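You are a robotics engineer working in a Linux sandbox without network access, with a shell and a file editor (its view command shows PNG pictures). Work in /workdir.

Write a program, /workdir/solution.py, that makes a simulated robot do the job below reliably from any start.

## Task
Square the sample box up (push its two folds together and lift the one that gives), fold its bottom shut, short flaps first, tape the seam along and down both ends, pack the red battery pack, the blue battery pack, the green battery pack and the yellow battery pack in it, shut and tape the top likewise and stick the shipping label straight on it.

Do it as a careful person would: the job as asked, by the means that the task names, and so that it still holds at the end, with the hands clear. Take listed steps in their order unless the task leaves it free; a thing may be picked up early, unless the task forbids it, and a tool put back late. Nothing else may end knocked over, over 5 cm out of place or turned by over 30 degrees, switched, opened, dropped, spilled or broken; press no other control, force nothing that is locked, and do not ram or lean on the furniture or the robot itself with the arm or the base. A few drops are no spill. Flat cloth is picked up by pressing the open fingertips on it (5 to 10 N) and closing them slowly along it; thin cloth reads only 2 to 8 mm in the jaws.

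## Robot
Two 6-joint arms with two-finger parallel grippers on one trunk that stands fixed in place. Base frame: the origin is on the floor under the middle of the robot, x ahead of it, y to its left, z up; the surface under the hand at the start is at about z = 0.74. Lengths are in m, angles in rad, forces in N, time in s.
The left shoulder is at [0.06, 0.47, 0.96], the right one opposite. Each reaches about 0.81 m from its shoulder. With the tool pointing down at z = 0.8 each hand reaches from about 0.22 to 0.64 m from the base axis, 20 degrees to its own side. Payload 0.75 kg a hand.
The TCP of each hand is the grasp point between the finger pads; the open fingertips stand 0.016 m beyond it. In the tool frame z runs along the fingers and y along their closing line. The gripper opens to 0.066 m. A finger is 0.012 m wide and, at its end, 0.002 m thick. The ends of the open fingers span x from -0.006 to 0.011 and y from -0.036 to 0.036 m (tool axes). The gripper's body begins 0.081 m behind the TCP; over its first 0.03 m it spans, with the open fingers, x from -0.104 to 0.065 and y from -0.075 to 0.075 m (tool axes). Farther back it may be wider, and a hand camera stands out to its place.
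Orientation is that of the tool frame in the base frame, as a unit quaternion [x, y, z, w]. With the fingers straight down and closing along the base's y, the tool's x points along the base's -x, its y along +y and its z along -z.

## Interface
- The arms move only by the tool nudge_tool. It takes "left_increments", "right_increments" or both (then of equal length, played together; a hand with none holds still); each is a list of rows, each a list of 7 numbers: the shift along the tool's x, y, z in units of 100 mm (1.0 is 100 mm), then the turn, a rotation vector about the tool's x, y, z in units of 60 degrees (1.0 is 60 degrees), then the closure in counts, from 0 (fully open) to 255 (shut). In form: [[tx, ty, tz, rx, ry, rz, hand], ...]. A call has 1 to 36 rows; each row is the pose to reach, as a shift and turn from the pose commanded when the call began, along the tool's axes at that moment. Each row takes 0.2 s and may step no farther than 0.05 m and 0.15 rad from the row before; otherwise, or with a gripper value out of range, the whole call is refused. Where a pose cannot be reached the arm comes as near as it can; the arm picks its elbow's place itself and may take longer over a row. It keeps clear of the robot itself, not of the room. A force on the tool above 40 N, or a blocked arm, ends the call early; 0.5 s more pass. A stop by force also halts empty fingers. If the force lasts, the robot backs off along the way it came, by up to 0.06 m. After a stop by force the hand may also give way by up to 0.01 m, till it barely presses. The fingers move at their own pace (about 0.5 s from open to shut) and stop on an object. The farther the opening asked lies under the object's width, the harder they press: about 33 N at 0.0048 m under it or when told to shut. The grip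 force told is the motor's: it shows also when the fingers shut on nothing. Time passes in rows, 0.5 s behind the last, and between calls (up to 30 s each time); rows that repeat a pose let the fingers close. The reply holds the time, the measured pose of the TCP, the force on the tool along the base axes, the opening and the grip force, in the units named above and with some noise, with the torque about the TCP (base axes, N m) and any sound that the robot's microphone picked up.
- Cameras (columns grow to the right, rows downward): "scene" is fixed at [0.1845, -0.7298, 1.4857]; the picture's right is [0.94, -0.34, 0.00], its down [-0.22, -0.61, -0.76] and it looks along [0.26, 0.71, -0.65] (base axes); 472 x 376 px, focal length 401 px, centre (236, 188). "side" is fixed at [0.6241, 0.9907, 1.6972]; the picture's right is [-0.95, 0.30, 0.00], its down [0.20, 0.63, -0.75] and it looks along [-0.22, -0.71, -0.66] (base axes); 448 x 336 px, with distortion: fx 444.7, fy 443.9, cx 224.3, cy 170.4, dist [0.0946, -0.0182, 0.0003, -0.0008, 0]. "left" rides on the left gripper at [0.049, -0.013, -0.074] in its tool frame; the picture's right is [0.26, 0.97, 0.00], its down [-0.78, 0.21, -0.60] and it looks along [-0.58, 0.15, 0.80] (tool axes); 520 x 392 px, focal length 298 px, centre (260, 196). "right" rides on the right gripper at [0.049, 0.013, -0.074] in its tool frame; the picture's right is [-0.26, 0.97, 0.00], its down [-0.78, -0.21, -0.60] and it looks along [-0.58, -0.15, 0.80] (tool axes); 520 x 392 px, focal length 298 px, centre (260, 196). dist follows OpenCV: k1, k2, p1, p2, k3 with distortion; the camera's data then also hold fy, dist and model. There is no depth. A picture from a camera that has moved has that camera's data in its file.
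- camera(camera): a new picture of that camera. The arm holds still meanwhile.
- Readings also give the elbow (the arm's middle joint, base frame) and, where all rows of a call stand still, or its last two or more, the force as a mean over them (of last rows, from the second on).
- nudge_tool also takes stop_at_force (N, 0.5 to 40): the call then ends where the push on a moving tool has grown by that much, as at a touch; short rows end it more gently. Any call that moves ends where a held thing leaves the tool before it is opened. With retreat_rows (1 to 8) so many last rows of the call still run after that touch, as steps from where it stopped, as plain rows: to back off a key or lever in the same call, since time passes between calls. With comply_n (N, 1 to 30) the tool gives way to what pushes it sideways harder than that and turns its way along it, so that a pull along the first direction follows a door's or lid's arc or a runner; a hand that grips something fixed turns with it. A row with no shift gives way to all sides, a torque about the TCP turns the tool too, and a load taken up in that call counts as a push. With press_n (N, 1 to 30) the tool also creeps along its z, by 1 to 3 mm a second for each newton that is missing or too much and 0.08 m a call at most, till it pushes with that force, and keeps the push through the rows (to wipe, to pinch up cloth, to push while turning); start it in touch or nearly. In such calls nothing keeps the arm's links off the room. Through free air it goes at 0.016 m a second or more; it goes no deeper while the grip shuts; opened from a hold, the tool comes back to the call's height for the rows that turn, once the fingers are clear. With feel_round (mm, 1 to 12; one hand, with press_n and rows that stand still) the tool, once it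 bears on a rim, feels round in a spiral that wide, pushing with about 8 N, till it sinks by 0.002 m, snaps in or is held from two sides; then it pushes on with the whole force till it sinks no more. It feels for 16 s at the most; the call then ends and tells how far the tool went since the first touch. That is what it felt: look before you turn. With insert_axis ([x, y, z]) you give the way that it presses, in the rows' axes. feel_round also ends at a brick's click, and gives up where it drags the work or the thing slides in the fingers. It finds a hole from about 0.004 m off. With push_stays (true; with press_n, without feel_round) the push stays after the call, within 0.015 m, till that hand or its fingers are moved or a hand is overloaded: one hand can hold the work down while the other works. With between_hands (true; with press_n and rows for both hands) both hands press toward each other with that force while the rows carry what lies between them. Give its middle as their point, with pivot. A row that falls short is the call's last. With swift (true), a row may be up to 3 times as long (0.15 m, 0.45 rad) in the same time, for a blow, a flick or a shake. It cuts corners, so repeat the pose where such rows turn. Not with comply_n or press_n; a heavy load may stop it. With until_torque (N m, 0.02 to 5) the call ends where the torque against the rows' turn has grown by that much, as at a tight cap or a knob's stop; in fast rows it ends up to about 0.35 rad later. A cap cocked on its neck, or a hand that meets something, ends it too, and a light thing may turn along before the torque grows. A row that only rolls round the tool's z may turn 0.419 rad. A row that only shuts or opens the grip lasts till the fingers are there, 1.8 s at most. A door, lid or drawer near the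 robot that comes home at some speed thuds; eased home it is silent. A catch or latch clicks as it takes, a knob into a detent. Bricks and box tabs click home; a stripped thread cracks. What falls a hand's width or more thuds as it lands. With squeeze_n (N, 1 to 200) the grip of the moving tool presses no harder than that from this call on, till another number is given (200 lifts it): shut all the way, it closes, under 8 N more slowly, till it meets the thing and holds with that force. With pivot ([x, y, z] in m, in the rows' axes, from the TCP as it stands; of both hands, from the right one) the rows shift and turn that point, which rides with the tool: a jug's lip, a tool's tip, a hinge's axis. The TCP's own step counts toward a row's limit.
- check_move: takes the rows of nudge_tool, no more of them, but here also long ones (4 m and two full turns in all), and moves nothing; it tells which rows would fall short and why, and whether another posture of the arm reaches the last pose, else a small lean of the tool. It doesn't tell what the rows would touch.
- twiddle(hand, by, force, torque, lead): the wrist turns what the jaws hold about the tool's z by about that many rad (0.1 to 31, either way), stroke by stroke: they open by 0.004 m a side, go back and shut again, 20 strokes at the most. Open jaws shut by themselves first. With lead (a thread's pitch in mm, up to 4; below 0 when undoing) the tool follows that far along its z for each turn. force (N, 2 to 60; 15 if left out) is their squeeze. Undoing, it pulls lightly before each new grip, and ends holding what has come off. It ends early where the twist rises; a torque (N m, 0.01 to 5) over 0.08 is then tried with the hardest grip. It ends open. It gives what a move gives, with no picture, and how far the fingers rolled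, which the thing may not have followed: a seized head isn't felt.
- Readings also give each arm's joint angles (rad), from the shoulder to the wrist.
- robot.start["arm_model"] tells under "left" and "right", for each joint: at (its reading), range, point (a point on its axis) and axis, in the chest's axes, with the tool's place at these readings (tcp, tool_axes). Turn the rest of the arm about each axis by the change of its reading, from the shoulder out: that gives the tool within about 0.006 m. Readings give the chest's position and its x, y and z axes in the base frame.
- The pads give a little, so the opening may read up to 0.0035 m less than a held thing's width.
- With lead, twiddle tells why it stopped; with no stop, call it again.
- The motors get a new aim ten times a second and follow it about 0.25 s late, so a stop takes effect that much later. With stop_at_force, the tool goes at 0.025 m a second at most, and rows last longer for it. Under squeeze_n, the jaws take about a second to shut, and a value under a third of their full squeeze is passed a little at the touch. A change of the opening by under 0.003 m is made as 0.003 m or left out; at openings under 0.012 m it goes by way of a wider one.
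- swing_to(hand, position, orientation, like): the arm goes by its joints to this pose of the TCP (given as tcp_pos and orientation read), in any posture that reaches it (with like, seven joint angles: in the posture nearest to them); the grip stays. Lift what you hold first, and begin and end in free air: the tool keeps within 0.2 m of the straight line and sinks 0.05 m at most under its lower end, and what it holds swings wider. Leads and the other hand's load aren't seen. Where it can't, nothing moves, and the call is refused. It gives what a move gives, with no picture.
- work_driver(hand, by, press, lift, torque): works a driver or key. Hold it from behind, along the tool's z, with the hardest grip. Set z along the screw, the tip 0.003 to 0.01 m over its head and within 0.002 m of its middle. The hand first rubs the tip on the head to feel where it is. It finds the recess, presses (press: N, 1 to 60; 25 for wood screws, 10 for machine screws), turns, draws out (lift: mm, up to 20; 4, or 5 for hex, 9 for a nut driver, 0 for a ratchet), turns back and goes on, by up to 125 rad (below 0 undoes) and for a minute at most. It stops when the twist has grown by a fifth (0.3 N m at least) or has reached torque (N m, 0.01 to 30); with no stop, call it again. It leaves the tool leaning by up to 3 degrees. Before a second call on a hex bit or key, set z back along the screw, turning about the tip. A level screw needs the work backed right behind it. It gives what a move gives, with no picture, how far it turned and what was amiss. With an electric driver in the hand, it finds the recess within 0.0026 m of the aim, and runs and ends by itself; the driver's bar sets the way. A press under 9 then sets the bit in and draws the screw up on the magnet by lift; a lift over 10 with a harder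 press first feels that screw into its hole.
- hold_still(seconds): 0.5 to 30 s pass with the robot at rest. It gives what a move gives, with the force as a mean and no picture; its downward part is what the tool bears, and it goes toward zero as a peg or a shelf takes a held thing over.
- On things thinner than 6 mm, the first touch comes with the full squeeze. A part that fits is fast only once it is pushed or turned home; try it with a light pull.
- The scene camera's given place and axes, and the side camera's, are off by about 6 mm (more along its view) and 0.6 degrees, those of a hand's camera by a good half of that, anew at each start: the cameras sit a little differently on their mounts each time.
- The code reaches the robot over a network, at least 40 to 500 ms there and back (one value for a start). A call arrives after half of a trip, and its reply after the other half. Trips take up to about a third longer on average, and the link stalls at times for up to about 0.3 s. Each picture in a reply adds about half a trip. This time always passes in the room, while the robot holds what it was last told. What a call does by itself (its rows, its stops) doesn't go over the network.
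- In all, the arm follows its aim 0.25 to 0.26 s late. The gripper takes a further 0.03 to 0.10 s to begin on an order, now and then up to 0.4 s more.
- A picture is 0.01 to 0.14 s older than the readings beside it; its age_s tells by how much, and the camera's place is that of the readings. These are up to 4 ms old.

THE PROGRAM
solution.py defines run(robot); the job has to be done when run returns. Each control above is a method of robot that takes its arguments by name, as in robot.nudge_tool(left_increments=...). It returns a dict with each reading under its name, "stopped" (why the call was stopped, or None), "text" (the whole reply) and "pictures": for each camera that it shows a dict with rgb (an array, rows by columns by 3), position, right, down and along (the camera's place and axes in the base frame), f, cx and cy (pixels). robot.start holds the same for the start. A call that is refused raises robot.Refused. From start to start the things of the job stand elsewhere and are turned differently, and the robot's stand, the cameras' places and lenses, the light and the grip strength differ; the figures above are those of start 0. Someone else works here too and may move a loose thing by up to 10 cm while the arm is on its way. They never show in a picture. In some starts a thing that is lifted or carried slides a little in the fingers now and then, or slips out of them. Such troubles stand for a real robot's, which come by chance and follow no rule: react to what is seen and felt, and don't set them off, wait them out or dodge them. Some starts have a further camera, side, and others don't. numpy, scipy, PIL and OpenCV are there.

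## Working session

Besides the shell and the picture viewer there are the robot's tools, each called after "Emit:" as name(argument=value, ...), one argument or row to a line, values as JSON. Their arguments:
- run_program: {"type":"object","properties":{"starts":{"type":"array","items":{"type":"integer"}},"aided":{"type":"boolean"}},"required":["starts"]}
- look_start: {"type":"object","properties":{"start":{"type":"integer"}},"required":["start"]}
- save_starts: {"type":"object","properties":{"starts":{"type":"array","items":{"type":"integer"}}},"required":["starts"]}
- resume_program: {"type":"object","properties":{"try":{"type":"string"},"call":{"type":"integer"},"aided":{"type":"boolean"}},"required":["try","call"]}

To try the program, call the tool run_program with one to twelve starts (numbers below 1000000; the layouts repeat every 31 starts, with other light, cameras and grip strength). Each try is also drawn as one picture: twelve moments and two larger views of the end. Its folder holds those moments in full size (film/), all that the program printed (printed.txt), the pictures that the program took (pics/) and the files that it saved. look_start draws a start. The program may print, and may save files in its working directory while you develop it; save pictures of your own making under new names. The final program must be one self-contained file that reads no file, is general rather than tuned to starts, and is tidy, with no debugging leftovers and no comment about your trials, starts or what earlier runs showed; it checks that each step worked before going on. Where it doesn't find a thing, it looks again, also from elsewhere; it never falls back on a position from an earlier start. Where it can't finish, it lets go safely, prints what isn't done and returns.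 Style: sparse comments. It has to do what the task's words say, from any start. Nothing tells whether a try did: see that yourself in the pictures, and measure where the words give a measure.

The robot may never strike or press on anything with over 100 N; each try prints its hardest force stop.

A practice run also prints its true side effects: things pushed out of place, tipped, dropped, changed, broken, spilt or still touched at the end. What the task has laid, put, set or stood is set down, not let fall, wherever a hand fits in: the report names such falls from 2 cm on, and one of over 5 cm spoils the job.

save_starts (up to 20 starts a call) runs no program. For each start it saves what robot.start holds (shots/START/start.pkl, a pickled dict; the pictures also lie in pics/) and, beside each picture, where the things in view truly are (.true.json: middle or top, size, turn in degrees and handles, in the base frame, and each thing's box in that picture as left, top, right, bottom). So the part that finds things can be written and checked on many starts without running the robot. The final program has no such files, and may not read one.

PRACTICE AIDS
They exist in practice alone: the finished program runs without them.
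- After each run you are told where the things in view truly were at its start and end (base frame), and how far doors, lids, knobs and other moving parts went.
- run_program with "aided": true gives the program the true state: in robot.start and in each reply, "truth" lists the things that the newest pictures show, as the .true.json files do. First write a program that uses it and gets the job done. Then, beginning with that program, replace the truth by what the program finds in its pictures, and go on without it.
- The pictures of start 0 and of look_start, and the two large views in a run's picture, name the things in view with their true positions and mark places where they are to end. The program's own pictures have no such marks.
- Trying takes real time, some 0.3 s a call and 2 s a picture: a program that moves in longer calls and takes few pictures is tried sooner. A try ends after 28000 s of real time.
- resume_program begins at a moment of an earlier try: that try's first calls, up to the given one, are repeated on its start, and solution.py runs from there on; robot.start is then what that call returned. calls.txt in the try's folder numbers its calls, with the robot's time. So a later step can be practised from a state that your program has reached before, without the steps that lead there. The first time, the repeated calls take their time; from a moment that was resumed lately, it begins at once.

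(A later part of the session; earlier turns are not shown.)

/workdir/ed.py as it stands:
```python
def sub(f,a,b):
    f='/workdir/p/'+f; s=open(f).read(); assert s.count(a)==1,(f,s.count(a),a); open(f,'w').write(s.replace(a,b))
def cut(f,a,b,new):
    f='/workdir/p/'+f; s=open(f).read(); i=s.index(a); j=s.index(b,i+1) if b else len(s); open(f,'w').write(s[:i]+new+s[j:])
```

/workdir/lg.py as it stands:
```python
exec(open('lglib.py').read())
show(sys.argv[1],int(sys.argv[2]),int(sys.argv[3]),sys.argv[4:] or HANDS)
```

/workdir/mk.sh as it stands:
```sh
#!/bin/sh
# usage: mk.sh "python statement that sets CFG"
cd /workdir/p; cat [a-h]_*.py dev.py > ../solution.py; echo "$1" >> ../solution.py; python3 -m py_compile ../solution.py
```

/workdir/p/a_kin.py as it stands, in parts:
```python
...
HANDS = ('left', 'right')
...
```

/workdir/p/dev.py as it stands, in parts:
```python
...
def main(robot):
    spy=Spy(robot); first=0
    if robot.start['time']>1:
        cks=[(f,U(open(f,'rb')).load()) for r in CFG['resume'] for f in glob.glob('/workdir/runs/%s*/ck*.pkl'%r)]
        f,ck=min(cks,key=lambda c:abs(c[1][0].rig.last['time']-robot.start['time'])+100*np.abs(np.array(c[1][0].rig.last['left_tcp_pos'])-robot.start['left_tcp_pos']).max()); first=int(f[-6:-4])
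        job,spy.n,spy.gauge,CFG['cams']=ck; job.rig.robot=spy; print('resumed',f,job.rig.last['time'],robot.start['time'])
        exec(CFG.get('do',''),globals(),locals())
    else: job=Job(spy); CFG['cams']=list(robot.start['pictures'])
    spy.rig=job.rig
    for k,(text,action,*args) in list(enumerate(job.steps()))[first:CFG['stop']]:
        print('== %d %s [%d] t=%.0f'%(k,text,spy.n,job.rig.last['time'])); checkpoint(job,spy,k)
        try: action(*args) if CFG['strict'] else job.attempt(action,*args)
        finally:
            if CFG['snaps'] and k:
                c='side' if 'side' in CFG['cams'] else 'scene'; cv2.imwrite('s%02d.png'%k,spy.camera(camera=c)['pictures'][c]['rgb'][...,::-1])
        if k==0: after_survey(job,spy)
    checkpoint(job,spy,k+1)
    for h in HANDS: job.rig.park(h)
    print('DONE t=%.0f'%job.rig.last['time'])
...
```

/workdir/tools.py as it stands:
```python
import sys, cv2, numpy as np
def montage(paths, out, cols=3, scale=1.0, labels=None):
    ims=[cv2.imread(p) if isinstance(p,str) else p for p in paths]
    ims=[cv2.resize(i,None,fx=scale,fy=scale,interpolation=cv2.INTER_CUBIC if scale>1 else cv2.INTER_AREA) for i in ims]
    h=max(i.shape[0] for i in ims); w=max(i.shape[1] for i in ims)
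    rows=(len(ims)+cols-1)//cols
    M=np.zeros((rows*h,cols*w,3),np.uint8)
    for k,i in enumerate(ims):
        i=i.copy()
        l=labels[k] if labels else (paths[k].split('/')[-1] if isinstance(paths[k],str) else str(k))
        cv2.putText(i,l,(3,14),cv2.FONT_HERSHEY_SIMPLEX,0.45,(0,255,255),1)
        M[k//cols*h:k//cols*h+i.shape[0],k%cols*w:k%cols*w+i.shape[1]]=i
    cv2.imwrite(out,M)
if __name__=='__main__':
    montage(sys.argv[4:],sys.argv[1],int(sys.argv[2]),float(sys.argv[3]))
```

```bash
cd /workdir; cat > e.py <<'E'
from ed import *
sub('dev.py',"abs(c[1][0].rig.last['time']-robot.start['time'])+100*np.abs(np.array(c[1][0].rig.last['left_tcp_pos'])-robot.start['left_tcp_pos']).max())",
 "1e-4*abs(c[1][0].rig.last['time']-robot.start['time'])+sum(np.abs(np.array(c[1][0].rig.last[h+'_tcp_pos'])-robot.start[h+'_tcp_pos']).sum()*10+np.abs(np.array(c[1][0].rig.last[h+'_joint angles'])-robot.start[h+'_joint angles']).sum() for h in HANDS))")
E
python3 e.py; ./mk.sh "CFG.update(resume=['046'],stop=13)"; ls runs | tail -5
```

```text
046_start0
046_start4
046_start8
047_start0
048_start4
```

Emit:
resume_program(
  try="046_start0",
  call=178,
  aided=true,
)

```text
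start 0: the program ran to its end; ended at 923 s after 185 calls; force stops 0; side effects: none; picture: runs/049_start0/film.png
truly, at the start (base frame, m): sample box middle [0.406, -0.097, 0.742], turned -71.0 degrees; battery pack middle [0.334, 0.134, 0.75], turned 167.0 degrees; sample box inside top [0.368, -0.11, 0.818], turned -71.0 degrees; battery pack middle [0.301, 0.311, 0.75], turned -67.0 degrees; battery pack middle [0.473, 0.112, 0.75], turned 18.0 degrees; battery pack middle [0.46, 0.237, 0.75], turned 10.0 degrees; shipping label middle [0.607, 0.198, 0.815], turned -85.0 degrees; sample box left bottom flap middle [0.319, -0.09, 0.748], turned to 0.0 degrees (shut 90.0, open 0.0); sample box front bottom flap middle [0.327, -0.124, 0.742], turned to 0.0 degrees (shut 90.0, open 0.0); sample box left wall middle [0.395, -0.064, 0.748], turned to 2.0 degrees (shut 90.0, open 0.0); sample box left top flap middle [0.47, -0.038, 0.748], turned to 0.0 degrees (shut 90.0, open 0.0); clipboard middle [0.5, 0.375, 0.746], turned -88.0 degrees; sample box back bottom flap middle [0.375, -0.266, 0.751], turned to 0.0 degrees (shut 90.0, open 0.0); sample box front top flap middle [0.485, -0.07, 0.742], turned to 0.0 degrees (shut 90.0, open 0.0); sample box back wall middle [0.454, -0.239, 0.751], turned to 178.0 degrees (shut 90.0, open 0.0); label feeder middle [0.633, 0.2, 0.777], turned -85.0 degrees
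truly, at the end (base frame, m): sample box middle [0.375, -0.089, 0.787], turned -179.0 degrees; battery pack middle [0.308, 0.421, 0.75], turned -180.0 degrees; battery pack middle [0.301, 0.311, 0.75], turned -67.0 degrees; battery pack middle [0.339, 0.211, 0.75], turned 0.0 degrees; battery pack middle [0.46, 0.237, 0.75], turned 10.0 degrees; shipping label middle [0.607, 0.198, 0.815], turned -85.0 degrees; red tape gun middle [0.441, -0.447, 0.769], turned 11.0 degrees; sample box front top flap middle [0.375, -0.089, 0.871], turned to 0.5 degrees (shut 90.0, open 0.0); sample box back top flap middle [0.365, 0.064, 0.871], turned to 1.2 degrees (shut 90.0, open 0.0); clipboard middle [0.5, 0.375, 0.746], turned -88.0 degrees; spare tape roll middle [0.36, -0.635, 0.764], turned 90.0 degrees; sample box right top flap middle [0.258, -0.015, 0.867], turned to 0.1 degrees (shut 90.0, open 0.0)
truly, parts that move: sample box left bottom flap turns from 90 (shut) to 0 (open) degrees: 0 at the start, 0 to 152.9 on the way, 89.9 at the end; sample box front bottom flap turns from 90 (shut) to 0 (open) degrees: 0 at the start, -0.9 to 90.3 on the way, 90.2 at the end; sample box left wall turns from 90 (shut) to 0 (open) degrees: 2 at the start, 2 to 90.8 on the way, 87.5 at the end; sample box left top flap turns from 90 (shut) to 0 (open) degrees: 0 at the start, 0 to 0 on the way, 0 at the end; sample box back bottom flap turns from 90 (shut) to 0 (open) degrees: 0 at the start, 0 to 90.4 on the way, 90.1 at the end; sample box front top flap turns from 90 (shut) to 0 (open) degrees: 0 at the start, -0.9 to 1.6 on the way, 0.5 at the end; sample box back wall turns from 90 (shut) to 0 (open) degrees: 178 at the start, 89.2 to 178 on the way, 92.5 at the end; sample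 box right bottom flap turns from 90 (shut) to 0 (open) degrees: -0 at the start, -0 to 153.4 on the way, 89.9 at the end
['== 12 place the box for packing [360] t=906']
DONE t=923
```

```bash
cd /workdir; cat runs/049_start0/out.txt | cut -c1-220; cd runs/049_start0; python3 ../../tools.py ../../v/a.png 3 1.2 s0[6-9].png s1[0-1].png
```

```text
resumed /workdir/runs/046_start0/ck05.pkl 399.8 422.1
== 5 stand the box bottom up [178] t=400
  [194] box k=0 looks=1 share 0.54 at 367.1 -49.9 92.7 0.1 3.4 -0.1 -0.6 -0.6 -0.7 | err -0.4 -0.2 0.1 -0.8 -0.1 -0.1 -0.6 -0.6 -0.7
== 6 fold the short bottom flaps [195] t=474
  [211] box k=0 looks=1 share 0.54 at 367.5 -50.6 92.8 0.9 1.8 0.6 -0.4 90.6 90.6 | err -0.3 -0.1 0.6 0.0 0.6 0.6 -0.4 -0.7 -0.9
== 7 turn the box for taping [212] t=523
  [230] box k=0 looks=1 share 0.58 at 369.8 -37.1 0.1 0.4 2.5 -0.7 -0.7 91.1 89.8 | err 0.3 -0.5 -0.1 -0.4 -0.1 -0.7 0.0 -0.3 -1.4
== 8 fold the long bottom flaps [231] t=566
  [245] box k=0 looks=1 share 0.61 at 367.4 -36.4 0.1 0.9 2.4 50.8 45.8 90.5 91.4 | err 0.9 -0.6 -0.1 0.1 -0.2 2.4 -2.6 -0.9 0.2
== 9 tape the bottom [246] t=607
  [250] gun k=0 looks=1 share 0.88 at 439.1 -451.4 6.0 -0.6 | err 0.2 -0.3 0.1 -0.6
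  [257] near gun True share 0.57 moved -0.1 0.4 0.6 0.1
  [267] in hand: roller [ -0.1   1.6 -13.3] turn [-0.5  4.3  0.6] true: centre [-0.  1.  0.] handle [ 0.  2. -1.]
   [308] ['tape:1778', 'follow:322'] heard: snap
  [323] box k=0 looks=1 share 0.55 at 366.1 -34.1 0.0 0.6 2.3 92.5 90.7 88.9 82.3 | err 0.0 -0.2 -0.2 -0.2 0.1 2.2 0.4 -2.4 -8.8
      FIXED
== 10 tip the box on its end [324] t=790
      truth fits badly 0.005
  [341] box k=0 looks=1 share 0.48 at 346.7 -35.9 -1.2 -1.0 -0.7 6.1 3.6 -1.6 -8.5 | err 0.0 -3.1 -0.3 -0.9 -1.1 4.9 3.1 -1.6 -8.6
== 11 set the box upright [342] t=847
  [359] box k=0 looks=1 share 0.65 at 369.9 -13.4 1.5 -0.8 -2.5 0.6 0.2 -0.1 -1.1 | err 0.3 -0.1 0.1 -0.9 -0.2 -0.6 -0.3 -0.1 -1.2
== 12 place the box for packing [360] t=906
DONE t=923
```

View /workdir/v/a.png

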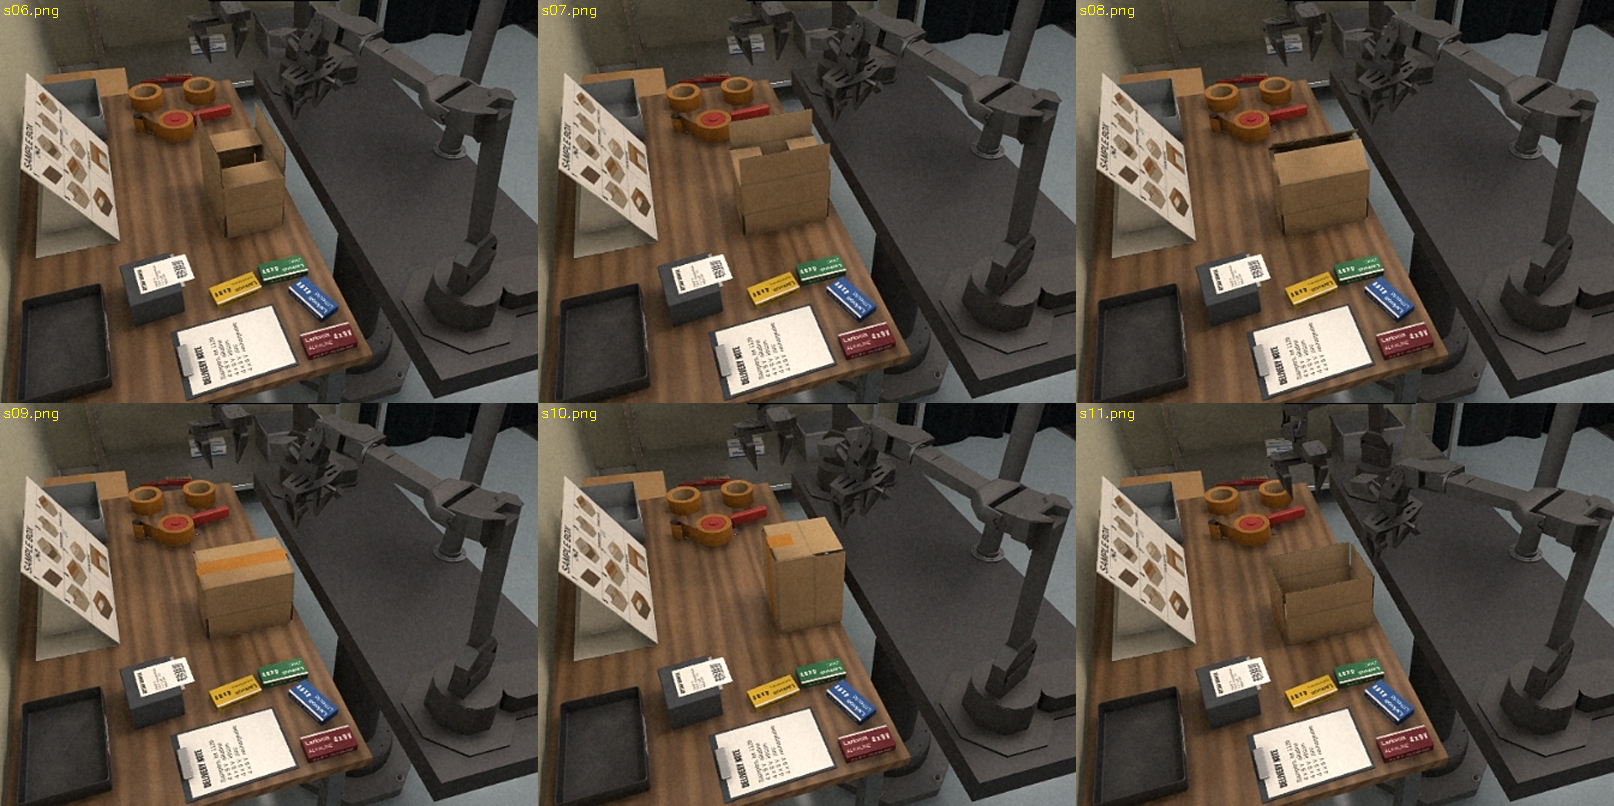

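```bash
cd /workdir; ./mk.sh "CFG.update(stop=99)"
```

```text
(no output)
```

Emit:
run_program(
  starts=[0,4,8,2],
  aided=true,
)

```text
start 0: the program ran to its end; ended at 460 s after 192 calls; force stops 0; side effects: none; picture: runs/050_start0/film.png
truly, at the start (base frame, m): sample box middle [0.406, -0.097, 0.742], turned -71.0 degrees; battery pack middle [0.334, 0.134, 0.75], turned 167.0 degrees; sample box inside top [0.368, -0.11, 0.818], turned -71.0 degrees; battery pack middle [0.301, 0.311, 0.75], turned -67.0 degrees; battery pack middle [0.473, 0.112, 0.75], turned 18.0 degrees; battery pack middle [0.46, 0.237, 0.75], turned 10.0 degrees; shipping label middle [0.607, 0.198, 0.815], turned -85.0 degrees; sample box left bottom flap middle [0.319, -0.09, 0.748], turned to 0.0 degrees (shut 90.0, open 0.0); sample box front bottom flap middle [0.327, -0.124, 0.742], turned to 0.0 degrees (shut 90.0, open 0.0); sample box left wall middle [0.395, -0.064, 0.748], turned to 2.0 degrees (shut 90.0, open 0.0); sample box left top flap middle [0.47, -0.038, 0.748], turned to 0.0 degrees (shut 90.0, open 0.0); clipboard middle [0.5, 0.375, 0.746], turned -88.0 degrees; sample box back bottom flap middle [0.375, -0.266, 0.751], turned to 0.0 degrees (shut 90.0, open 0.0); sample box front top flap middle [0.485, -0.07, 0.742], turned to 0.0 degrees (shut 90.0, open 0.0); sample box back wall middle [0.454, -0.239, 0.751], turned to 178.0 degrees (shut 90.0, open 0.0); label feeder middle [0.633, 0.2, 0.777], turned -85.0 degrees
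truly, at the end (base frame, m): sample box middle [0.392, -0.048, 0.742], turned -84.0 degrees; battery pack middle [0.308, 0.421, 0.75], turned -180.0 degrees; sample box inside top [0.352, -0.051, 0.818], turned -84.0 degrees; battery pack middle [0.301, 0.311, 0.75], turned -67.0 degrees; battery pack middle [0.338, 0.21, 0.75], turned 0.0 degrees; battery pack middle [0.46, 0.237, 0.75], turned 10.0 degrees; shipping label middle [0.607, 0.198, 0.815], turned -85.0 degrees; sample box left bottom flap middle [0.309, -0.02, 0.751], turned to 0.1 degrees (shut 90.0, open 0.0); sample box right wall middle [0.41, -0.232, 0.747], turned to 3.8 degrees (shut 90.0, open 0.0); sample box back wall middle [0.407, -0.196, 0.756], turned to 176.2 degrees (shut 90.0, open 0.0); sample box front bottom flap middle [0.308, -0.056, 0.742], turned to 0.1 degrees (shut 90.0, open 0.0); sample box right bottom flap middle [0.331, -0.24, 0.747], turned to -0.0 degrees (shut 90.0, open 0.0); sample box back bottom flap middle [0.323, -0.205, 0.755], turned to 0.2 degrees (shut 90.0, open 0.0); sample box left wall middle [0.388, -0.012, 0.751], turned to 3.8 degrees (shut 90.0, open 0.0); sample box back top flap middle [0.49, -0.188, 0.755], turned to 0.2 degrees (shut 90.0, open 0.0); red tape gun middle [0.44, -0.45, 0.769], turned 6.0 degrees
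truly, parts that move: sample box left bottom flap turns from 90 (shut) to 0 (open) degrees: 0 at the start, 0 to 0.1 on the way, 0.1 at the end; sample box front bottom flap turns from 90 (shut) to 0 (open) degrees: 0 at the start, 0 to 0.2 on the way, 0.1 at the end; sample box left wall turns from 90 (shut) to 0 (open) degrees: 2 at the start, 2 to 3.8 on the way, 3.8 at the end; sample box left top flap turns from 90 (shut) to 0 (open) degrees: 0 at the start, 0 to 0.1 on the way, 0.1 at the end; sample box back bottom flap turns from 90 (shut) to 0 (open) degrees: 0 at the start, 0 to 0.2 on the way, 0.2 at the end; sample box front top flap turns from 90 (shut) to 0 (open) degrees: 0 at the start, 0 to 0.1 on the way, 0.1 at the end; sample box back wall turns from 90 (shut) to 0 (open) degrees: 178 at the start, 176.2 to 178 on the way, 176.2 at the end; sample box back top flap turns from 90 (shut) to 0 (open) degrees: 0 at the start, 0 to 0.2 on the way, 0.2 at the end
['== 4 square the box up [155] t=345']
FAILED AttributeError("'Carton' object has no attribute 'height'") [('square', 1408), ('bring_box', 1387), ('drag', 1331)]

start 4: the program ran to its end; ended at 1346 s after 696 calls; force stops 0; side effects: none; picture: runs/050_start4/film.png
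truly, at the start (base frame, m): sample box middle [0.355, -0.174, 0.742], turned -64.0 degrees; battery pack middle [0.302, 0.03, 0.75], turned 76.0 degrees; sample box inside top [0.32, -0.191, 0.818], turned -64.0 degrees; battery pack middle [0.311, 0.222, 0.75], turned 86.0 degrees; battery pack middle [0.433, 0.02, 0.75], turned -46.0 degrees; battery pack middle [0.504, 0.126, 0.75], turned -6.0 degrees; shipping label middle [0.613, 0.048, 0.815], turned -90.0 degrees; sample box left wall middle [0.34, -0.142, 0.748], turned to 2.0 degrees (shut 90.0, open 0.0); sample box left top flap middle [0.412, -0.107, 0.748], turned to 0.0 degrees (shut 90.0, open 0.0); sample box front top flap middle [0.431, -0.137, 0.742], turned to 0.0 degrees (shut 90.0, open 0.0); sample box left bottom flap middle [0.268, -0.177, 0.748], turned to 0.0 degrees (shut 90.0, open 0.0); sample box front bottom flap middle [0.28, -0.211, 0.742], turned to 0.0 degrees (shut 90.0, open 0.0); sample box back wall middle [0.421, -0.308, 0.751], turned to 178.0 degrees (shut 90.0, open 0.0); sample box back top flap middle [0.497, -0.271, 0.751], turned to 0.0 degrees (shut 90.0, open 0.0); sample box back bottom flap middle [0.346, -0.345, 0.751], turned to 0.0 degrees (shut 90.0, open 0.0); sample box right wall middle [0.437, -0.34, 0.744], turned to 2.0 degrees (shut 90.0, open 0.0)
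truly, at the end (base frame, m): sample box middle [0.343, -0.077, 0.787], turned 174.0 degrees; shipping label middle [0.362, 0.026, 0.835], turned -95.0 degrees; clipboard middle [0.5, 0.275, 0.746], turned -88.0 degrees; red tape gun middle [0.487, -0.572, 0.769], turned 4.0 degrees
truly, parts that move: sample box left wall turns from 90 (shut) to 0 (open) degrees: 2 at the start, 2 to 135 on the way, 87.4 at the end; sample box left top flap turns from 90 (shut) to 0 (open) degrees: 0 at the start, 0 to 153.4 on the way, 90.7 at the end; sample box front top flap turns from 90 (shut) to 0 (open) degrees: 0 at the start, -82.2 to 90.3 on the way, 90.2 at the end; sample box left bottom flap turns from 90 (shut) to 0 (open) degrees: 0 at the start, 0 to 153.3 on the way, 89.7 at the end; sample box front bottom flap turns from 90 (shut) to 0 (open) degrees: 0 at the start, -1 to 90.3 on the way, 90 at the end; sample box back wall turns from 90 (shut) to 0 (open) degrees: 178 at the start, 45 to 178 on the way, 92.6 at the end; sample box back top flap turns from 90 (shut) to 0 (open) degrees: 0 at the start, -84.4 to 90.3 on the way, 90.3 at the end; sample box back bottom flap turns from 90 (shut) to 0 (open) degrees: 0 at the start, 0 to 90.3 on the way, 90 at the end
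['== 21 stick the label on [644] t=1243']
DONE t=1346

start 8: the program ran to its end; ended at 1422 s after 706 calls; force stops 0; side effects: none; picture: runs/050_start8/film.png
truly, at the start (base frame, m): sample box middle [0.405, -0.115, 0.742], turned -90.0 degrees; battery pack middle [0.359, 0.061, 0.75], turned -55.0 degrees; sample box inside top [0.365, -0.115, 0.818], turned -90.0 degrees; battery pack middle [0.302, 0.235, 0.75], turned 106.0 degrees; battery pack middle [0.575, -0.011, 0.75], turned 95.0 degrees; battery pack middle [0.441, 0.173, 0.75], turned 178.0 degrees; shipping label middle [0.61, 0.12, 0.815], turned -90.0 degrees; sample box left bottom flap middle [0.325, -0.08, 0.748], turned to 0.0 degrees (shut 90.0, open 0.0); sample box front bottom flap middle [0.321, -0.115, 0.742], turned to 0.0 degrees (shut 90.0, open 0.0); clipboard middle [0.5, 0.325, 0.746], turned -88.0 degrees; sample box left wall middle [0.405, -0.08, 0.748], turned to 2.0 degrees (shut 90.0, open 0.0); sample box back bottom flap middle [0.321, -0.265, 0.751], turned to 0.0 degrees (shut 90.0, open 0.0); sample box left top flap middle [0.485, -0.08, 0.748], turned to 0.0 degrees (shut 90.0, open 0.0); sample box front top flap middle [0.489, -0.115, 0.742], turned to 0.0 degrees (shut 90.0, open 0.0); sample box back wall middle [0.405, -0.265, 0.751], turned to 178.0 degrees (shut 90.0, open 0.0); label feeder middle [0.636, 0.12, 0.777], turned -90.0 degrees
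truly, at the end (base frame, m): sample box middle [0.344, -0.079, 0.787], turned 173.0 degrees; shipping label middle [0.362, 0.027, 0.835], turned -97.0 degrees; clipboard middle [0.5, 0.325, 0.746], turned -88.0 degrees; red tape gun middle [0.451, -0.492, 0.769], turned 9.0 degrees; sample box back wall middle [0.356, 0.074, 0.787], turned to 92.4 degrees (shut 90.0, open 0.0); sample box back top flap middle [0.352, 0.036, 0.833], turned to 90.3 degrees (shut 90.0, open 0.0); sample box right top flap middle [0.277, 0.008, 0.829], turned to 90.0 degrees (shut 90.0, open 0.0); sample box front top flap middle [0.348, -0.041, 0.833], turned to 90.3 degrees (shut 90.0, open 0.0)
truly, parts that move: sample box left bottom flap turns from 90 (shut) to 0 (open) degrees: 0 at the start, 0 to 153.3 on the way, 89.7 at the end; sample box front bottom flap turns from 90 (shut) to 0 (open) degrees: 0 at the start, -0.7 to 90.3 on the way, 90 at the end; sample box left wall turns from 90 (shut) to 0 (open) degrees: 2 at the start, 2 to 133.8 on the way, 87.6 at the end; sample box back bottom flap turns from 90 (shut) to 0 (open) degrees: 0 at the start, 0 to 90.3 on the way, 90 at the end; sample box left top flap turns from 90 (shut) to 0 (open) degrees: 0 at the start, 0 to 153.8 on the way, 92.7 at the end; sample box front top flap turns from 90 (shut) to 0 (open) degrees: 0 at the start, -85.9 to 90.4 on the way, 90.3 at the end; sample box back wall turns from 90 (shut) to 0 (open) degrees: 178 at the start, 46.2 to 178 on the way, 92.4 at the end; sample box back top flap turns from 90 (shut) to 0 (open) degrees: 0 at the start, -84.8 to 90.4 on the way, 90.3 at the end
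['== 21 stick the label on [656] t=1316']
DONE t=1422

start 2: the program ran to its end; ended at 1445 s after 700 calls; force stops 0; side effects: none; picture: runs/050_start2/film.png
truly, at the start (base frame, m): sample box middle [0.442, -0.087, 0.742], turned -77.0 degrees; battery pack middle [0.373, 0.113, 0.75], turned 2.0 degrees; sample box inside top [0.404, -0.096, 0.818], turned -77.0 degrees; battery pack middle [0.353, 0.271, 0.75], turned -150.0 degrees; battery pack middle [0.508, 0.081, 0.75], turned -1.0 degrees; battery pack middle [0.518, 0.185, 0.75], turned -10.0 degrees; shipping label middle [0.659, 0.116, 0.815], turned -81.0 degrees; sample box left bottom flap middle [0.357, -0.071, 0.748], turned to 0.0 degrees (shut 90.0, open 0.0); sample box front bottom flap middle [0.361, -0.106, 0.742], turned to 0.0 degrees (shut 90.0, open 0.0); sample box left wall middle [0.435, -0.053, 0.748], turned to 2.0 degrees (shut 90.0, open 0.0); sample box back bottom flap middle [0.394, -0.252, 0.751], turned to 0.0 degrees (shut 90.0, open 0.0); sample box back wall middle [0.476, -0.233, 0.751], turned to 178.0 degrees (shut 90.0, open 0.0); sample box left top flap middle [0.513, -0.035, 0.748], turned to 0.0 degrees (shut 90.0, open 0.0); sample box front top flap middle [0.524, -0.068, 0.742], turned to 0.0 degrees (shut 90.0, open 0.0); sample box back top flap middle [0.558, -0.215, 0.751], turned to 0.0 degrees (shut 90.0, open 0.0); clipboard middle [0.55, 0.325, 0.746], turned -88.0 degrees
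truly, at the end (base frame, m): sample box middle [0.371, -0.096, 0.787], turned -180.0 degrees; shipping label middle [0.379, 0.011, 0.835], turned -90.0 degrees; red tape gun middle [0.507, -0.411, 0.769], turned 19.0 degrees; sample box front top flap middle [0.37, -0.058, 0.833], turned to 90.2 degrees (shut 90.0, open 0.0)
truly, parts that move: sample box left bottom flap turns from 90 (shut) to 0 (open) degrees: 0 at the start, 0 to 153.5 on the way, 89.7 at the end; sample box front bottom flap turns from 90 (shut) to 0 (open) degrees: 0 at the start, -1.6 to 90.4 on the way, 90 at the end; sample box left wall turns from 90 (shut) to 0 (open) degrees: 2 at the start, 2 to 135 on the way, 87.5 at the end; sample box back bottom flap turns from 90 (shut) to 0 (open) degrees: 0 at the start, 0 to 90.4 on the way, 90 at the end; sample box back wall turns from 90 (shut) to 0 (open) degrees: 178 at the start, 45 to 178 on the way, 92.5 at the end; sample box left top flap turns from 90 (shut) to 0 (open) degrees: 0 at the start, 0 to 153.1 on the way, 92.3 at the end; sample box front top flap turns from 90 (shut) to 0 (open) degrees: 0 at the start, -85.4 to 90.4 on the way, 90.2 at the end; sample box back top flap turns from 90 (shut) to 0 (open) degrees: 0 at the start, -83.1 to 90.4 on the way, 90.3 at the end
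['== 21 stick the label on [650] t=1333']
DONE t=1445
```

```bash
cd /workdir; cat runs/050_start4/out.txt | cut -c1-200; tail -12 runs/050_start0/out.txt | cut -c1-200
```

```text
== 0 find the things [0] t=0
  gauge [3.3 5.  0. ] 0.62
  box share 0.52 at 395.5 -236.9 -63.2 0.4 | err 1.5 -0.8 -0.0 0.5
  gun share 0.70 at 492.4 -569.0 4.7 0.0 | err -0.1 0.0 -0.9 0.0
  label share 0.74 at 615.6 55.5 0.3 0.1 | err -0.1 0.1 -0.3 -0.1
  red share 0.92 at 305.0 33.9 77.1 -0.2 | err 0.0 -0.0 0.4 -0.2
  blue share 0.88 at 311.7 226.2 87.0 0.2 | err -0.2 0.1 0.4 0.2
  green share 0.86 at 436.5 25.1 -46.0 -0.3 | err 0.4 -0.3 -0.6 -0.3
  yellow share 0.85 at 506.0 132.2 -5.9 0.2 | err 0.1 0.1 -0.5 0.2
== 1 clear the place for the box [70] t=124
  [73] yellow k=0 looks=1 share 0.98 at 506.9 132.1 -5.8 0.2 | err 0.9 -0.0 -0.4 0.2
  [81] near yellow True share 1.00 moved -1.1 0.5 -0.1 -0.1
  [96] yellow k=0 looks=1 share 0.98 at 320.2 329.4 0.1 0.6 | err -0.6 0.2 -0.5 0.6
  [99] green k=0 looks=1 share 0.98 at 437.2 25.2 -45.8 -1.1 | err 1.1 -0.2 -0.4 -1.1
  [106] near green True share 1.00 moved -0.5 0.1 0.1 0.0
  [120] green k=0 looks=1 share 1.00 at 321.3 330.0 0.3 -0.3 | err 0.6 -0.1 -0.3 -0.3
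  [123] red k=0 looks=1 share 0.94 at 305.4 33.4 76.8 -0.7 | err 0.4 -0.6 0.2 -0.7
  [131] near red True share 1.00 moved 0.2 0.3 0.1 -0.0
  [146] red k=1 looks=1 share 0.90 at 318.0 216.3 87.0 -0.4 | err 6.1 -9.8 0.3 -0.4
      FIXED
== 2 bring the box to its place [147] t=246
  [154] box k=0 looks=1 share 0.42 at 393.5 -235.2 -63.5 1.2 87.7 0.0 0.0 0.0 -0.0 | err -0.5 0.9 -0.3 1.2 -0.3 0.0 0.0 0.0 -0.0
  [162] near box True share 0.41 moved -1.4 -0.4 0.2 -0.0
  [172] box k=0 looks=1 share 0.47 at 368.9 -187.5 -74.0 1.0 87.7 0.0 0.0 0.0 -0.0 | err 0.3 -1.7 0.0 1.2 -0.2 0.0 -0.1 0.0 -0.0
== 3 fetch the far packs [173] t=291
== 4 square the box up [174] t=291
  [204] box k=0 looks=1 share 0.46 at 351.9 -115.3 -73.7 0.5 0.4 0.6 -2.6 0.5 -0.4 | err -0.8 0.1 -0.4 0.5 0.1 0.6 nan 0.5 -0.4
== 5 stand the box bottom up [205] t=353
  [221] box k=0 looks=1 share 0.57 at 366.8 -49.6 91.7 0.5 2.3 0.4 -0.2 -1.4 -0.7 | err -0.1 -0.3 0.0 -0.3 -0.3 0.3 -0.2 -1.4 -0.7
== 6 fold the short bottom flaps [222] t=424
  [238] box k=0 looks=1 share 0.57 at 368.1 -52.0 92.3 0.2 1.5 0.8 -1.0 89.2 88.9 | err -0.6 -0.1 0.3 -0.6 0.5 0.7 -1.0 -1.8 -0.8
== 7 turn the box for taping [239] t=464
  [257] box k=0 looks=1 share 0.58 at 364.1 -45.1 -0.6 0.4 2.7 -0.9 -0.9 89.7 89.0 | err 0.7 -0.2 0.0 -0.4 0.5 -0.9 0.1 0.1 -1.9
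== 8 fold the long bottom flaps [258] t=497
  [272] box k=0 looks=1 share 0.62 at 360.4 -44.6 -0.6 0.9 2.7 50.7 47.9 88.8 86.4 | err 0.1 -0.2 -0.3 0.1 0.3 3.0 0.4 -0.8 -4.5
== 9 tape the bottom [273] t=530
  [277] gun k=0 looks=1 share 0.84 at 492.1 -568.5 4.7 0.4 | err -0.4 0.5 -1.0 0.4
  [284] near gun True share 0.68 moved -0.3 -1.2 0.8 0.1
  [292] in hand: roller [-1.2  0.5 -6.7] turn [0.6 1.1 0.1] true: centre [-0.  0.  0.] handle [-0.  1. -0.]
   [334] ['tape:1778', 'follow:322'] heard: snap
  [351] box k=0 looks=1 share 0.58 at 358.9 -41.6 -0.4 0.8 1.5 112.9 106.9 111.4 130.8 | err -0.5 -0.6 -0.3 -0.0 -1.2 22.6 16.6 21.4 40.0
      FIXED
== 10 tip the box on its end [352] t=677
      truth fits badly 0.006
  [369] box k=0 looks=1 share 0.45 at 349.4 -45.6 -1.3 -1.0 -1.0 4.0 4.1 -0.8 -7.6 | err -0.4 -2.3 -0.5 -0.9 -1.5 2.7 3.8 -0.8 nan
== 11 set the box upright [370] t=725
  [387] box k=0 looks=1 share 0.63 at 368.4 -16.9 0.2 -0.6 -2.5 0.4 2.1 -0.3 -1.0 | err 0.3 -0.2 -0.1 -0.6 -0.2 -0.9 1.8 -0.3 -1.1
== 12 place the box for packing [388] t=778
== 13 spread the top flaps [389] t=778
  [402] box k=0 looks=1 share 0.73 at 366.0 -18.1 0.2 -0.4 -2.4 -39.7 -40.2 -0.0 -0.9 | err 0.5 -0.3 -0.2 -0.5 0.2 2.1 0.2 -0.0 -1.0
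== 14 pack the red battery pack [403] t=812
  [409] box k=0 looks=1 share 0.67 at 366.1 -18.0 0.2 -0.6 -2.3 -39.6 -38.6 0.1 -1.0 | err 0.6 -0.2 -0.1 -0.6 0.3 2.2 1.8 0.1 -1.1
  [412] red k=1 looks=1 share 0.96 at 313.7 224.6 87.1 -0.4 | err -0.1 0.5 -0.5 -0.4
  [419] near red True share 1.00 moved -0.5 0.4 0.1 -0.0
  [433] red k=0 looks=1 share 0.96 at 365.6 -18.4 90.0 -0.4 | err -1.0 0.0 -0.6 -0.8
== 15 pack the blue battery pack [434] t=861
  [440] box k=0 looks=1 share 0.72 at 366.2 -17.6 0.3 -0.5 -2.5 -39.8 -37.7 -0.1 -0.8 | err 0.7 -0.1 0.0 -0.5 0.1 2.0 2.5 -0.1 -0.9
  [443] blue k=0 looks=1 share 0.98 at 312.6 225.6 87.1 -0.5 | err 0.7 -0.4 0.5 -0.5
  [450] near blue True share 1.00 moved -1.0 0.5 -0.1 0.0
  [465] blue k=0 looks=1 share 1.00 at 365.1 -19.2 90.2 -0.2 | err -0.4 0.2 -0.4 -0.6
== 16 pack the green battery pack [466] t=914
  [472] box k=0 looks=1 share 0.72 at 365.9 -17.6 0.3 -0.7 -2.5 -39.7 -40.0 -0.2 -0.8 | err 0.4 -0.1 0.0 -0.7 0.2 2.1 0.2 -0.2 -0.9
  [475] green k=0 looks=1 share 1.00 at 321.0 330.3 0.3 -0.7 | err 0.3 0.1 -0.3 -0.7
  [483] near green True share 0.97 moved -0.2 0.3 -0.0 -0.0
  [500] green k=2 looks=1 share 0.83 at 365.3 -13.0 89.9 -0.3 | err -0.2 6.4 -0.7 -4.3
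      FIXED
== 17 pack the yellow battery pack [501] t=970
  [507] box k=0 looks=1 share 0.69 at 366.0 -17.8 0.3 -0.6 -2.4 -39.8 -37.7 -0.2 -0.8 | err 0.5 -0.3 0.0 -0.6 0.3 2.0 2.5 -0.2 -0.9
  [510] yellow k=0 looks=1 share 1.00 at 320.2 329.3 0.2 0.9 | err -0.6 0.2 -0.5 0.9
  [518] near yellow True share 0.91 moved -0.8 0.4 0.1 -0.2
  [535] yellow k=0 looks=1 share 1.00 at 366.3 -21.7 89.7 0.2 | err -0.3 0.7 0.1 -0.2
== 18 fold the short top flaps [536] t=1025
  [552] box k=0 looks=1 share 0.70 at 365.9 -17.7 0.2 0.1 -2.3 -39.7 -37.8 92.6 86.4 | err 0.4 -0.1 -0.0 0.1 0.4 2.1 2.4 1.7 -2.9
== 19 fold the long top flaps [553] t=1061
  [566] box k=0 looks=1 share 0.74 at 365.8 -17.8 0.1 -0.6 -2.6 49.8 47.7 91.1 86.0 | err 0.3 -0.2 -0.1 -0.6 0.0 2.2 0.5 0.3 -3.3
== 20 tape the top [567] t=1096
  [571] gun k=0 looks=1 share 0.81 at 493.6 -566.5 4.3 0.4 | err 0.1 0.6 -0.3 0.4
  [578] near gun True share 0.63 moved -0.5 -0.9 0.4 0.1
  [586] in hand: roller [ 1.1 -0.3 -6.6] turn [ 0.2  0.7 -0.3] true: centre [-1.  0.  3.] handle [-1.  0.  2.]
   [627] ['tape:1778', 'follow:322'] heard: snap
  [643] box k=0 looks=1 share 0.59 at 365.8 -18.1 0.3 -0.1 -2.7 89.9 107.4 89.5 80.8 | err 0.3 -0.2 -0.0 -0.1 -0.1 -0.4 17.1 -1.3 -9.2
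      FIXED
== 21 stick the label on [644] t=1243
  [647] label k=0 looks=1 share 1.00 at 615.1 56.2 0.4 1.1 | err -0.6 0.9 -0.2 0.9
  [655] near label True share 0.98 moved -0.0 -0.4 -0.1 0.2
   [689] ['stick_label:1859', 'find:1943'] stopped in row 12 (left hand): the arm was blocked (hand on the other arm); the commanded pose is now the measured one
  [693] label k=0 looks=1 share 0.70 at 364.1 18.0 -4.8 0.1 | err -0.9 -12.6 -0.4 -0.5
      FIXED
DONE t=1346
  [108] red k=0 looks=1 share 1.00 at 427.0 97.3 -13.6 -1.2 | err 1.3 -0.5 -0.5 -1.2
  [116] near red True share 1.00 moved -0.3 0.1 0.1 0.0
  [130] red k=0 looks=1 share 1.00 at 308.8 421.0 -0.0 -0.3 | err 0.6 1.0 0.1 -0.3
== 2 bring the box to its place [131] t=292
  [137] box k=0 looks=1 share 0.47 at 430.0 -170.8 -71.1 0.8 87.8 -0.0 -0.1 0.0 -0.1 | err 0.6 -1.4 0.1 0.8 -0.1 -0.0 -0.1 nan -0.1
  [143] near box True share 0.29 moved 0.6 1.8 0.0 0.0
  [153] box k=0 looks=1 share 0.42 at 384.2 -132.8 -85.7 1.0 87.8 -0.0 -0.1 0.0 -0.1 | err -0.0 -1.3 0.2 0.9 -0.1 -0.0 -0.2 nan -0.1
== 3 fetch the far packs [154] t=345
== 4 square the box up [155] t=345
  [185] box k=6 looks=1 share 0.53 at 397.4 -123.2 -84.9 -0.0 84.8 5.9 -1.9 -1.0 1.9 | err -1.2 -0.1 -0.6 -0.3 -1.2 5.7 -2.0 nan 1.8
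  [191] box k=0 looks=1 share 0.44 at 397.4 -122.4 -84.9 -0.2 85.0 5.5 0.0 9.6 1.2 | err -1.2 0.7 -0.5 -0.4 -1.1 5.3 -0.1 nan 1.1
FAILED AttributeError("'Carton' object has no attribute 'height'") [('square', 1408), ('bring_box', 1387), ('drag', 1331)]
```

View /workdir/runs/050_start4/film.png

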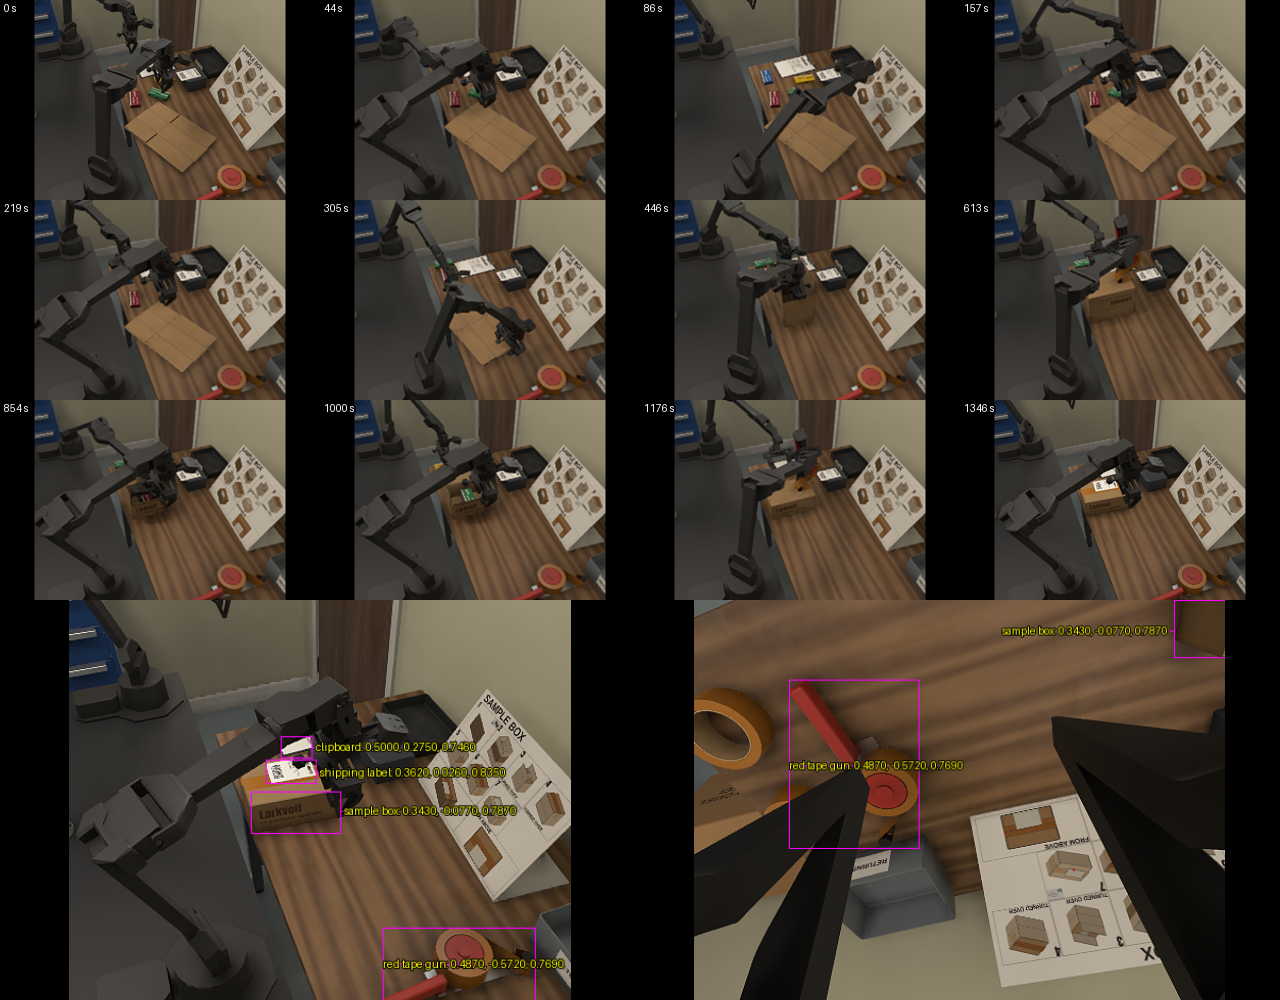

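```bash
cd /workdir; python3 lg.py 050_start4 648 690 | cut -c1-230; for s in 8 2; do grep -A8 '== 21' runs/050_start$s/out.txt | cut -c1-200; done
```

```text
648 stick_label:1817,approach:1220 | r at [314 -367 1099] miss [0 0 -1] rot [0 0 0] push [0 0 0] F [2 1 2] w 65.8  
649 stick_label:1817,approach:1221 | l at [544 53 902] miss [2 -3 9] rot [-1 -1 0] push [0 0 0] F [0 0 1] w 65.8  
650 stick_label:1817,approach:1222 | l at [555 55 843] miss [2 -1 7] rot [0 0 0] push [0 0 0] F [-1 2 1] w 65.8  
651 stick_label:1817,approach:1223 | l at [556 54 841] miss [3 -2 5] rot [-1 -1 0] push [0 0 0] F [-1 1 1] w 65.8  
652 stick_label:1817,approach:1223 | l at [555 56 837] miss [2 0 1] rot [0 0 0] push [0 0 0] F [-1 2 1] w 65.8  
653 stick_label:1817,approach:1223 | l at [553 57 835] miss [1 1 -1] rot [0 0 0] push [0 0 0] F [-1 1 1] w 65.8  
654 stick_label:1817,approach:1224 | l at [553 58 835] miss [0 2 -2] rot [0 0 0] push [0 0 0] F [-2 2 2] w 65.8  
656 stick_label:1823,jaws:358 | l at [553 58 834] miss [0 2 -2] rot [0 0 0] push [0 0 0] F [-1 1 1] w 25.8  
657 stick_label:1824,follow:322 | l at [565 55 815] miss [-3 -1 -1] rot [1 0 0] push [0 0 0] F [-3 4 1] w 25.8  
658 stick_label:1825,settle:343 | l at [568 54 816] miss [1 -2 0] rot [0 0 0] push [0 0 0] F [-1 2 1] w 25.8  
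659 stick_label:1825,settle:343 | l at [568 54 816] miss [1 -2 0] rot [0 0 0] push [0 0 0] F [1 -2 0] w 25.8  
660 stick_label:1825,settle:343 | l at [567 57 811] miss [0 1 -5] rot [0 0 0] push [0 0 0] F [3 -3 0] w 25.8  
661 stick_label:1826,jaws:358 | l at [568 57 824] miss [1 1 8] rot [0 -1 0] push [0 0 0] F [-6 3 11] w 4.4  
662 stick_label:1827,follow:322 | l at [370 29 939] miss [0 6 -1] rot [0 0 0] push [0 0 0] F [-1 2 0] w 0.0  right wall 87
663 stick_label:1827,follow:322 | l at [343 18 934] miss [1 6 0] rot [0 0 0] push [0 0 0] F [-1 3 0] w 0.0  right wall 87
664 stick_label:1828,settle:343 | l at [342 14 935] miss [-1 2 0] rot [0 0 0] push [0 0 0] F [-1 3 0] w 0.0  right wall 87
665 stick_label:1828,settle:343 | l at [341 12 934] miss [-1 0 0] rot [0 0 0] push [0 0 0] F [-1 4 0] w 0.0  right wall 87
666 stick_label:1829,follow:322 | l at [329 12 847] miss [4 0 6] rot [0 -1 -1] push [0 0 0] F [-1 1 6] w 0.0  right wall 87
667 stick_label:1830,settle:343 | l at [328 12 844] miss [3 0 3] rot [0 -1 -1] push [0 0 0] F [1 2 6] w 0.5  right wall 87
668 stick_label:1837,enter:428 | r at [405 14 893] miss [-3 1 -2] rot [0 0 0] push [0 0 0] F [-4 -3 0] w 0.0  right wall 87
669 stick_label:1846,press:1841 | r at [411 14 835] miss [-3 1 0] rot [0 0 0] push [0 0 -7] F [0 -1 14] w 0.0  right wall 87
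670 stick_label:1847,lift:1844 | r at [411 14 846] miss [-3 1 -1] rot [0 0 0] push [0 0 0] F [0 0 -2] w 0.0  right wall 87
671 stick_label:1848,press:1841 | r at [373 11 835] miss [0 -1 1] rot [0 0 0] push [0 0 -7] F [0 -2 12] w 0.0  right wall 87
672 stick_label:1849,jaws:358 | l at [328 12 840] miss [2 0 -1] rot [0 0 0] push [0 0 0] F [1 0 4] w 9.9  right wall 87
673 stick_label:1850,follow:322 | l at [326 13 840] miss [31 1 -61] rot [0 0 0] push [0 0 0] F [3 -3 3] w 9.9  right wall 87
674 stick_label:1852,lift:1844 | r at [372 12 846] miss [-1 0 -1] rot [0 0 0] push [0 0 0] F [0 -1 -2] w 0.0  right wall 87
675 stick_label:1853,park:432 | l at [332 380 1034] miss [24 -4 -65] rot [0 0 0] push [0 0 0] F [2 -1 1] w 65.8  right wall 87
676 stick_label:1855,press:1841 | r at [349 12 835] miss [0 0 0] rot [0 0 0] push [0 0 -7] F [0 -1 10] w 0.0  right wall 87
677 stick_label:1856,lift:1844 | r at [348 12 845] miss [0 0 -2] rot [0 0 0] push [0 0 0] F [0 0 -1] w 0.0  right wall 87
678 stick_label:1855,press:1841 | r at [327 11 835] miss [0 -1 0] rot [0 0 0] push [0 0 -7] F [0 -1 14] w 0.0  right wall 87
679 stick_label:1856,lift:1844 | r at [327 11 845] miss [0 -1 -2] rot [0 0 0] push [0 0 0] F [-1 0 -1] w 0.0  right wall 87
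680 stick_label:1855,press:1841 | r at [328 37 835] miss [1 0 0] rot [0 0 0] push [0 0 -7] F [0 -2 12] w 0.0  right wall 87
681 stick_label:1856,lift:1844 | r at [328 36 845] miss [1 -1 -2] rot [0 0 0] push [0 0 0] F [0 0 -1] w 0.0  right wall 87
682 stick_label:1855,press:1841 | r at [327 -13 834] miss [-1 0 0] rot [0 0 0] push [0 0 -7] F [-1 0 10] w 0.0  right wall 87
683 stick_label:1856,lift:1844 | r at [327 -13 845] miss [0 0 -1] rot [0 0 0] push [0 0 0] F [0 0 -1] w 0.0  right wall 87
684 stick_label:1855,press:1841 | r at [417 -13 835] miss [-2 -1 0] rot [0 0 0] push [0 0 -7] F [-3 -2 11] w 0.0  right wall 87
685 stick_label:1856,lift:1844 | r at [418 -12 846] miss [-1 1 -1] rot [0 0 0] push [0 0 0] F [-1 -1 -1] w 0.0  right wall 87
686 stick_label:1855,press:1841 | r at [419 37 835] miss [0 -1 0] rot [0 0 0] push [0 0 -7] F [-1 -1 11] w 0.0  right wall 87
687 stick_label:1856,lift:1844 | r at [418 35 839] miss [0 -2 -7] rot [-1 0 0] push [0 0 0] F [-1 0 -1] w 0.0  right wall 87
688 stick_label:1857,follow:322 | r at [408 13 904] miss [0 1 -1] rot [0 0 0] push [0 0 0] F [4 4 1] w 0.0  right wall 87
689 stick_label:1859,find:1943 | l at [418 128 909] miss [101 55 -34] rot [-3 -2 15] push [0 0 0] F [3 -2 1] w 65.8 stopped in row 12 (left hand): the arm was blocked (hand on the other arm); the commanded pose is now the measured
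690 stick_label:1859,find:1943 | l at [305 387 1104] miss [-4 3 6] rot [-1 -1 0] push [0 0 0] F [1 0 1] w 65.8  right wall 87
== 21 stick the label on [656] t=1316
  [659] label k=0 looks=1 share 1.00 at 615.2 115.9 -0.4 1.7 | err -1.0 0.1 -0.2 1.4
  [667] near label True share 0.92 moved -4.7 0.0 -0.0 -0.3
  [703] label k=0 looks=1 share 1.00 at 367.7 23.7 -7.1 0.8 | err -0.2 0.0 0.1 0.1
DONE t=1422
== 21 stick the label on [650] t=1333
  [653] label k=0 looks=1 share 1.00 at 657.2 120.9 9.3 1.1 | err -0.9 0.8 0.0 0.9
  [661] near label True share 0.94 moved -1.3 -0.4 0.1 -0.2
  [697] label k=0 looks=1 share 0.98 at 378.2 14.1 0.6 1.4 | err -0.5 0.4 0.3 0.2
DONE t=1445
```

```bash
cd /workdir; for s in 8 2; do grep -v "^==" runs/050_start$s/out.txt | grep -B1 -E "FIXED|trouble|stopped|False|badly|looks=[23]|k=[1-9]" | cut -c1-200; done; ls runs/050_start4/pics | tail -12
```

```text
  [335] box k=0 looks=1 share 0.51 at 362.9 -42.1 0.9 0.4 1.5 112.7 107.6 135.2 132.7 | err -1.2 -0.8 0.0 -0.4 -0.7 22.4 17.3 45.2 41.8
      FIXED
      truth fits badly 0.006
--
  [477] near green True share 1.00 moved -1.6 -1.0 -0.3 -0.0
  [495] green k=2 looks=1 share 0.83 at 372.9 -13.2 89.3 -0.1 | err 5.2 10.1 -0.4 -4.1
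      FIXED
--
  [655] box k=0 looks=1 share 0.55 at 366.9 -23.2 -0.6 -1.3 -2.4 84.8 90.3 88.0 80.9 | err 0.0 -0.9 -0.3 -1.3 -0.1 -5.5 -0.0 -4.8 -9.5
      FIXED
  [321] box k=0 looks=1 share 0.55 at 361.5 -42.1 0.3 1.0 1.7 88.7 91.1 89.6 92.2 | err -0.5 -0.2 0.2 0.2 -0.4 -1.6 0.8 -1.6 1.1
      truth fits badly 0.005
--
  [390] near red True share 0.97 moved -0.4 0.0 -0.1 -0.1
  [407] red k=1 looks=1 share 0.64 at 359.6 -3.8 92.7 -0.1 | err -6.3 12.6 2.4 15.9
      FIXED
--
  [417] blue k=0 looks=1 share 1.00 at 351.0 273.1 30.6 0.3 | err -0.3 -0.4 0.3 0.3
  [424] near blue False share 0.27 moved 0.0 0.1 0.7 0.0
--
  [572] box k=0 looks=1 share 0.65 at 367.4 -16.3 0.4 -0.6 -2.6 50.0 48.3 85.4 79.8 | err 0.2 -0.4 -0.1 -0.6 -0.2 1.9 0.4 -7.0 -11.1
      FIXED
698_right.json
698_right.png
699_side.json
699_side.png
702_left.json
702_left.png
710_left.json
710_left.png
749_right.json
749_right.png
750_side.json
750_side.png
```

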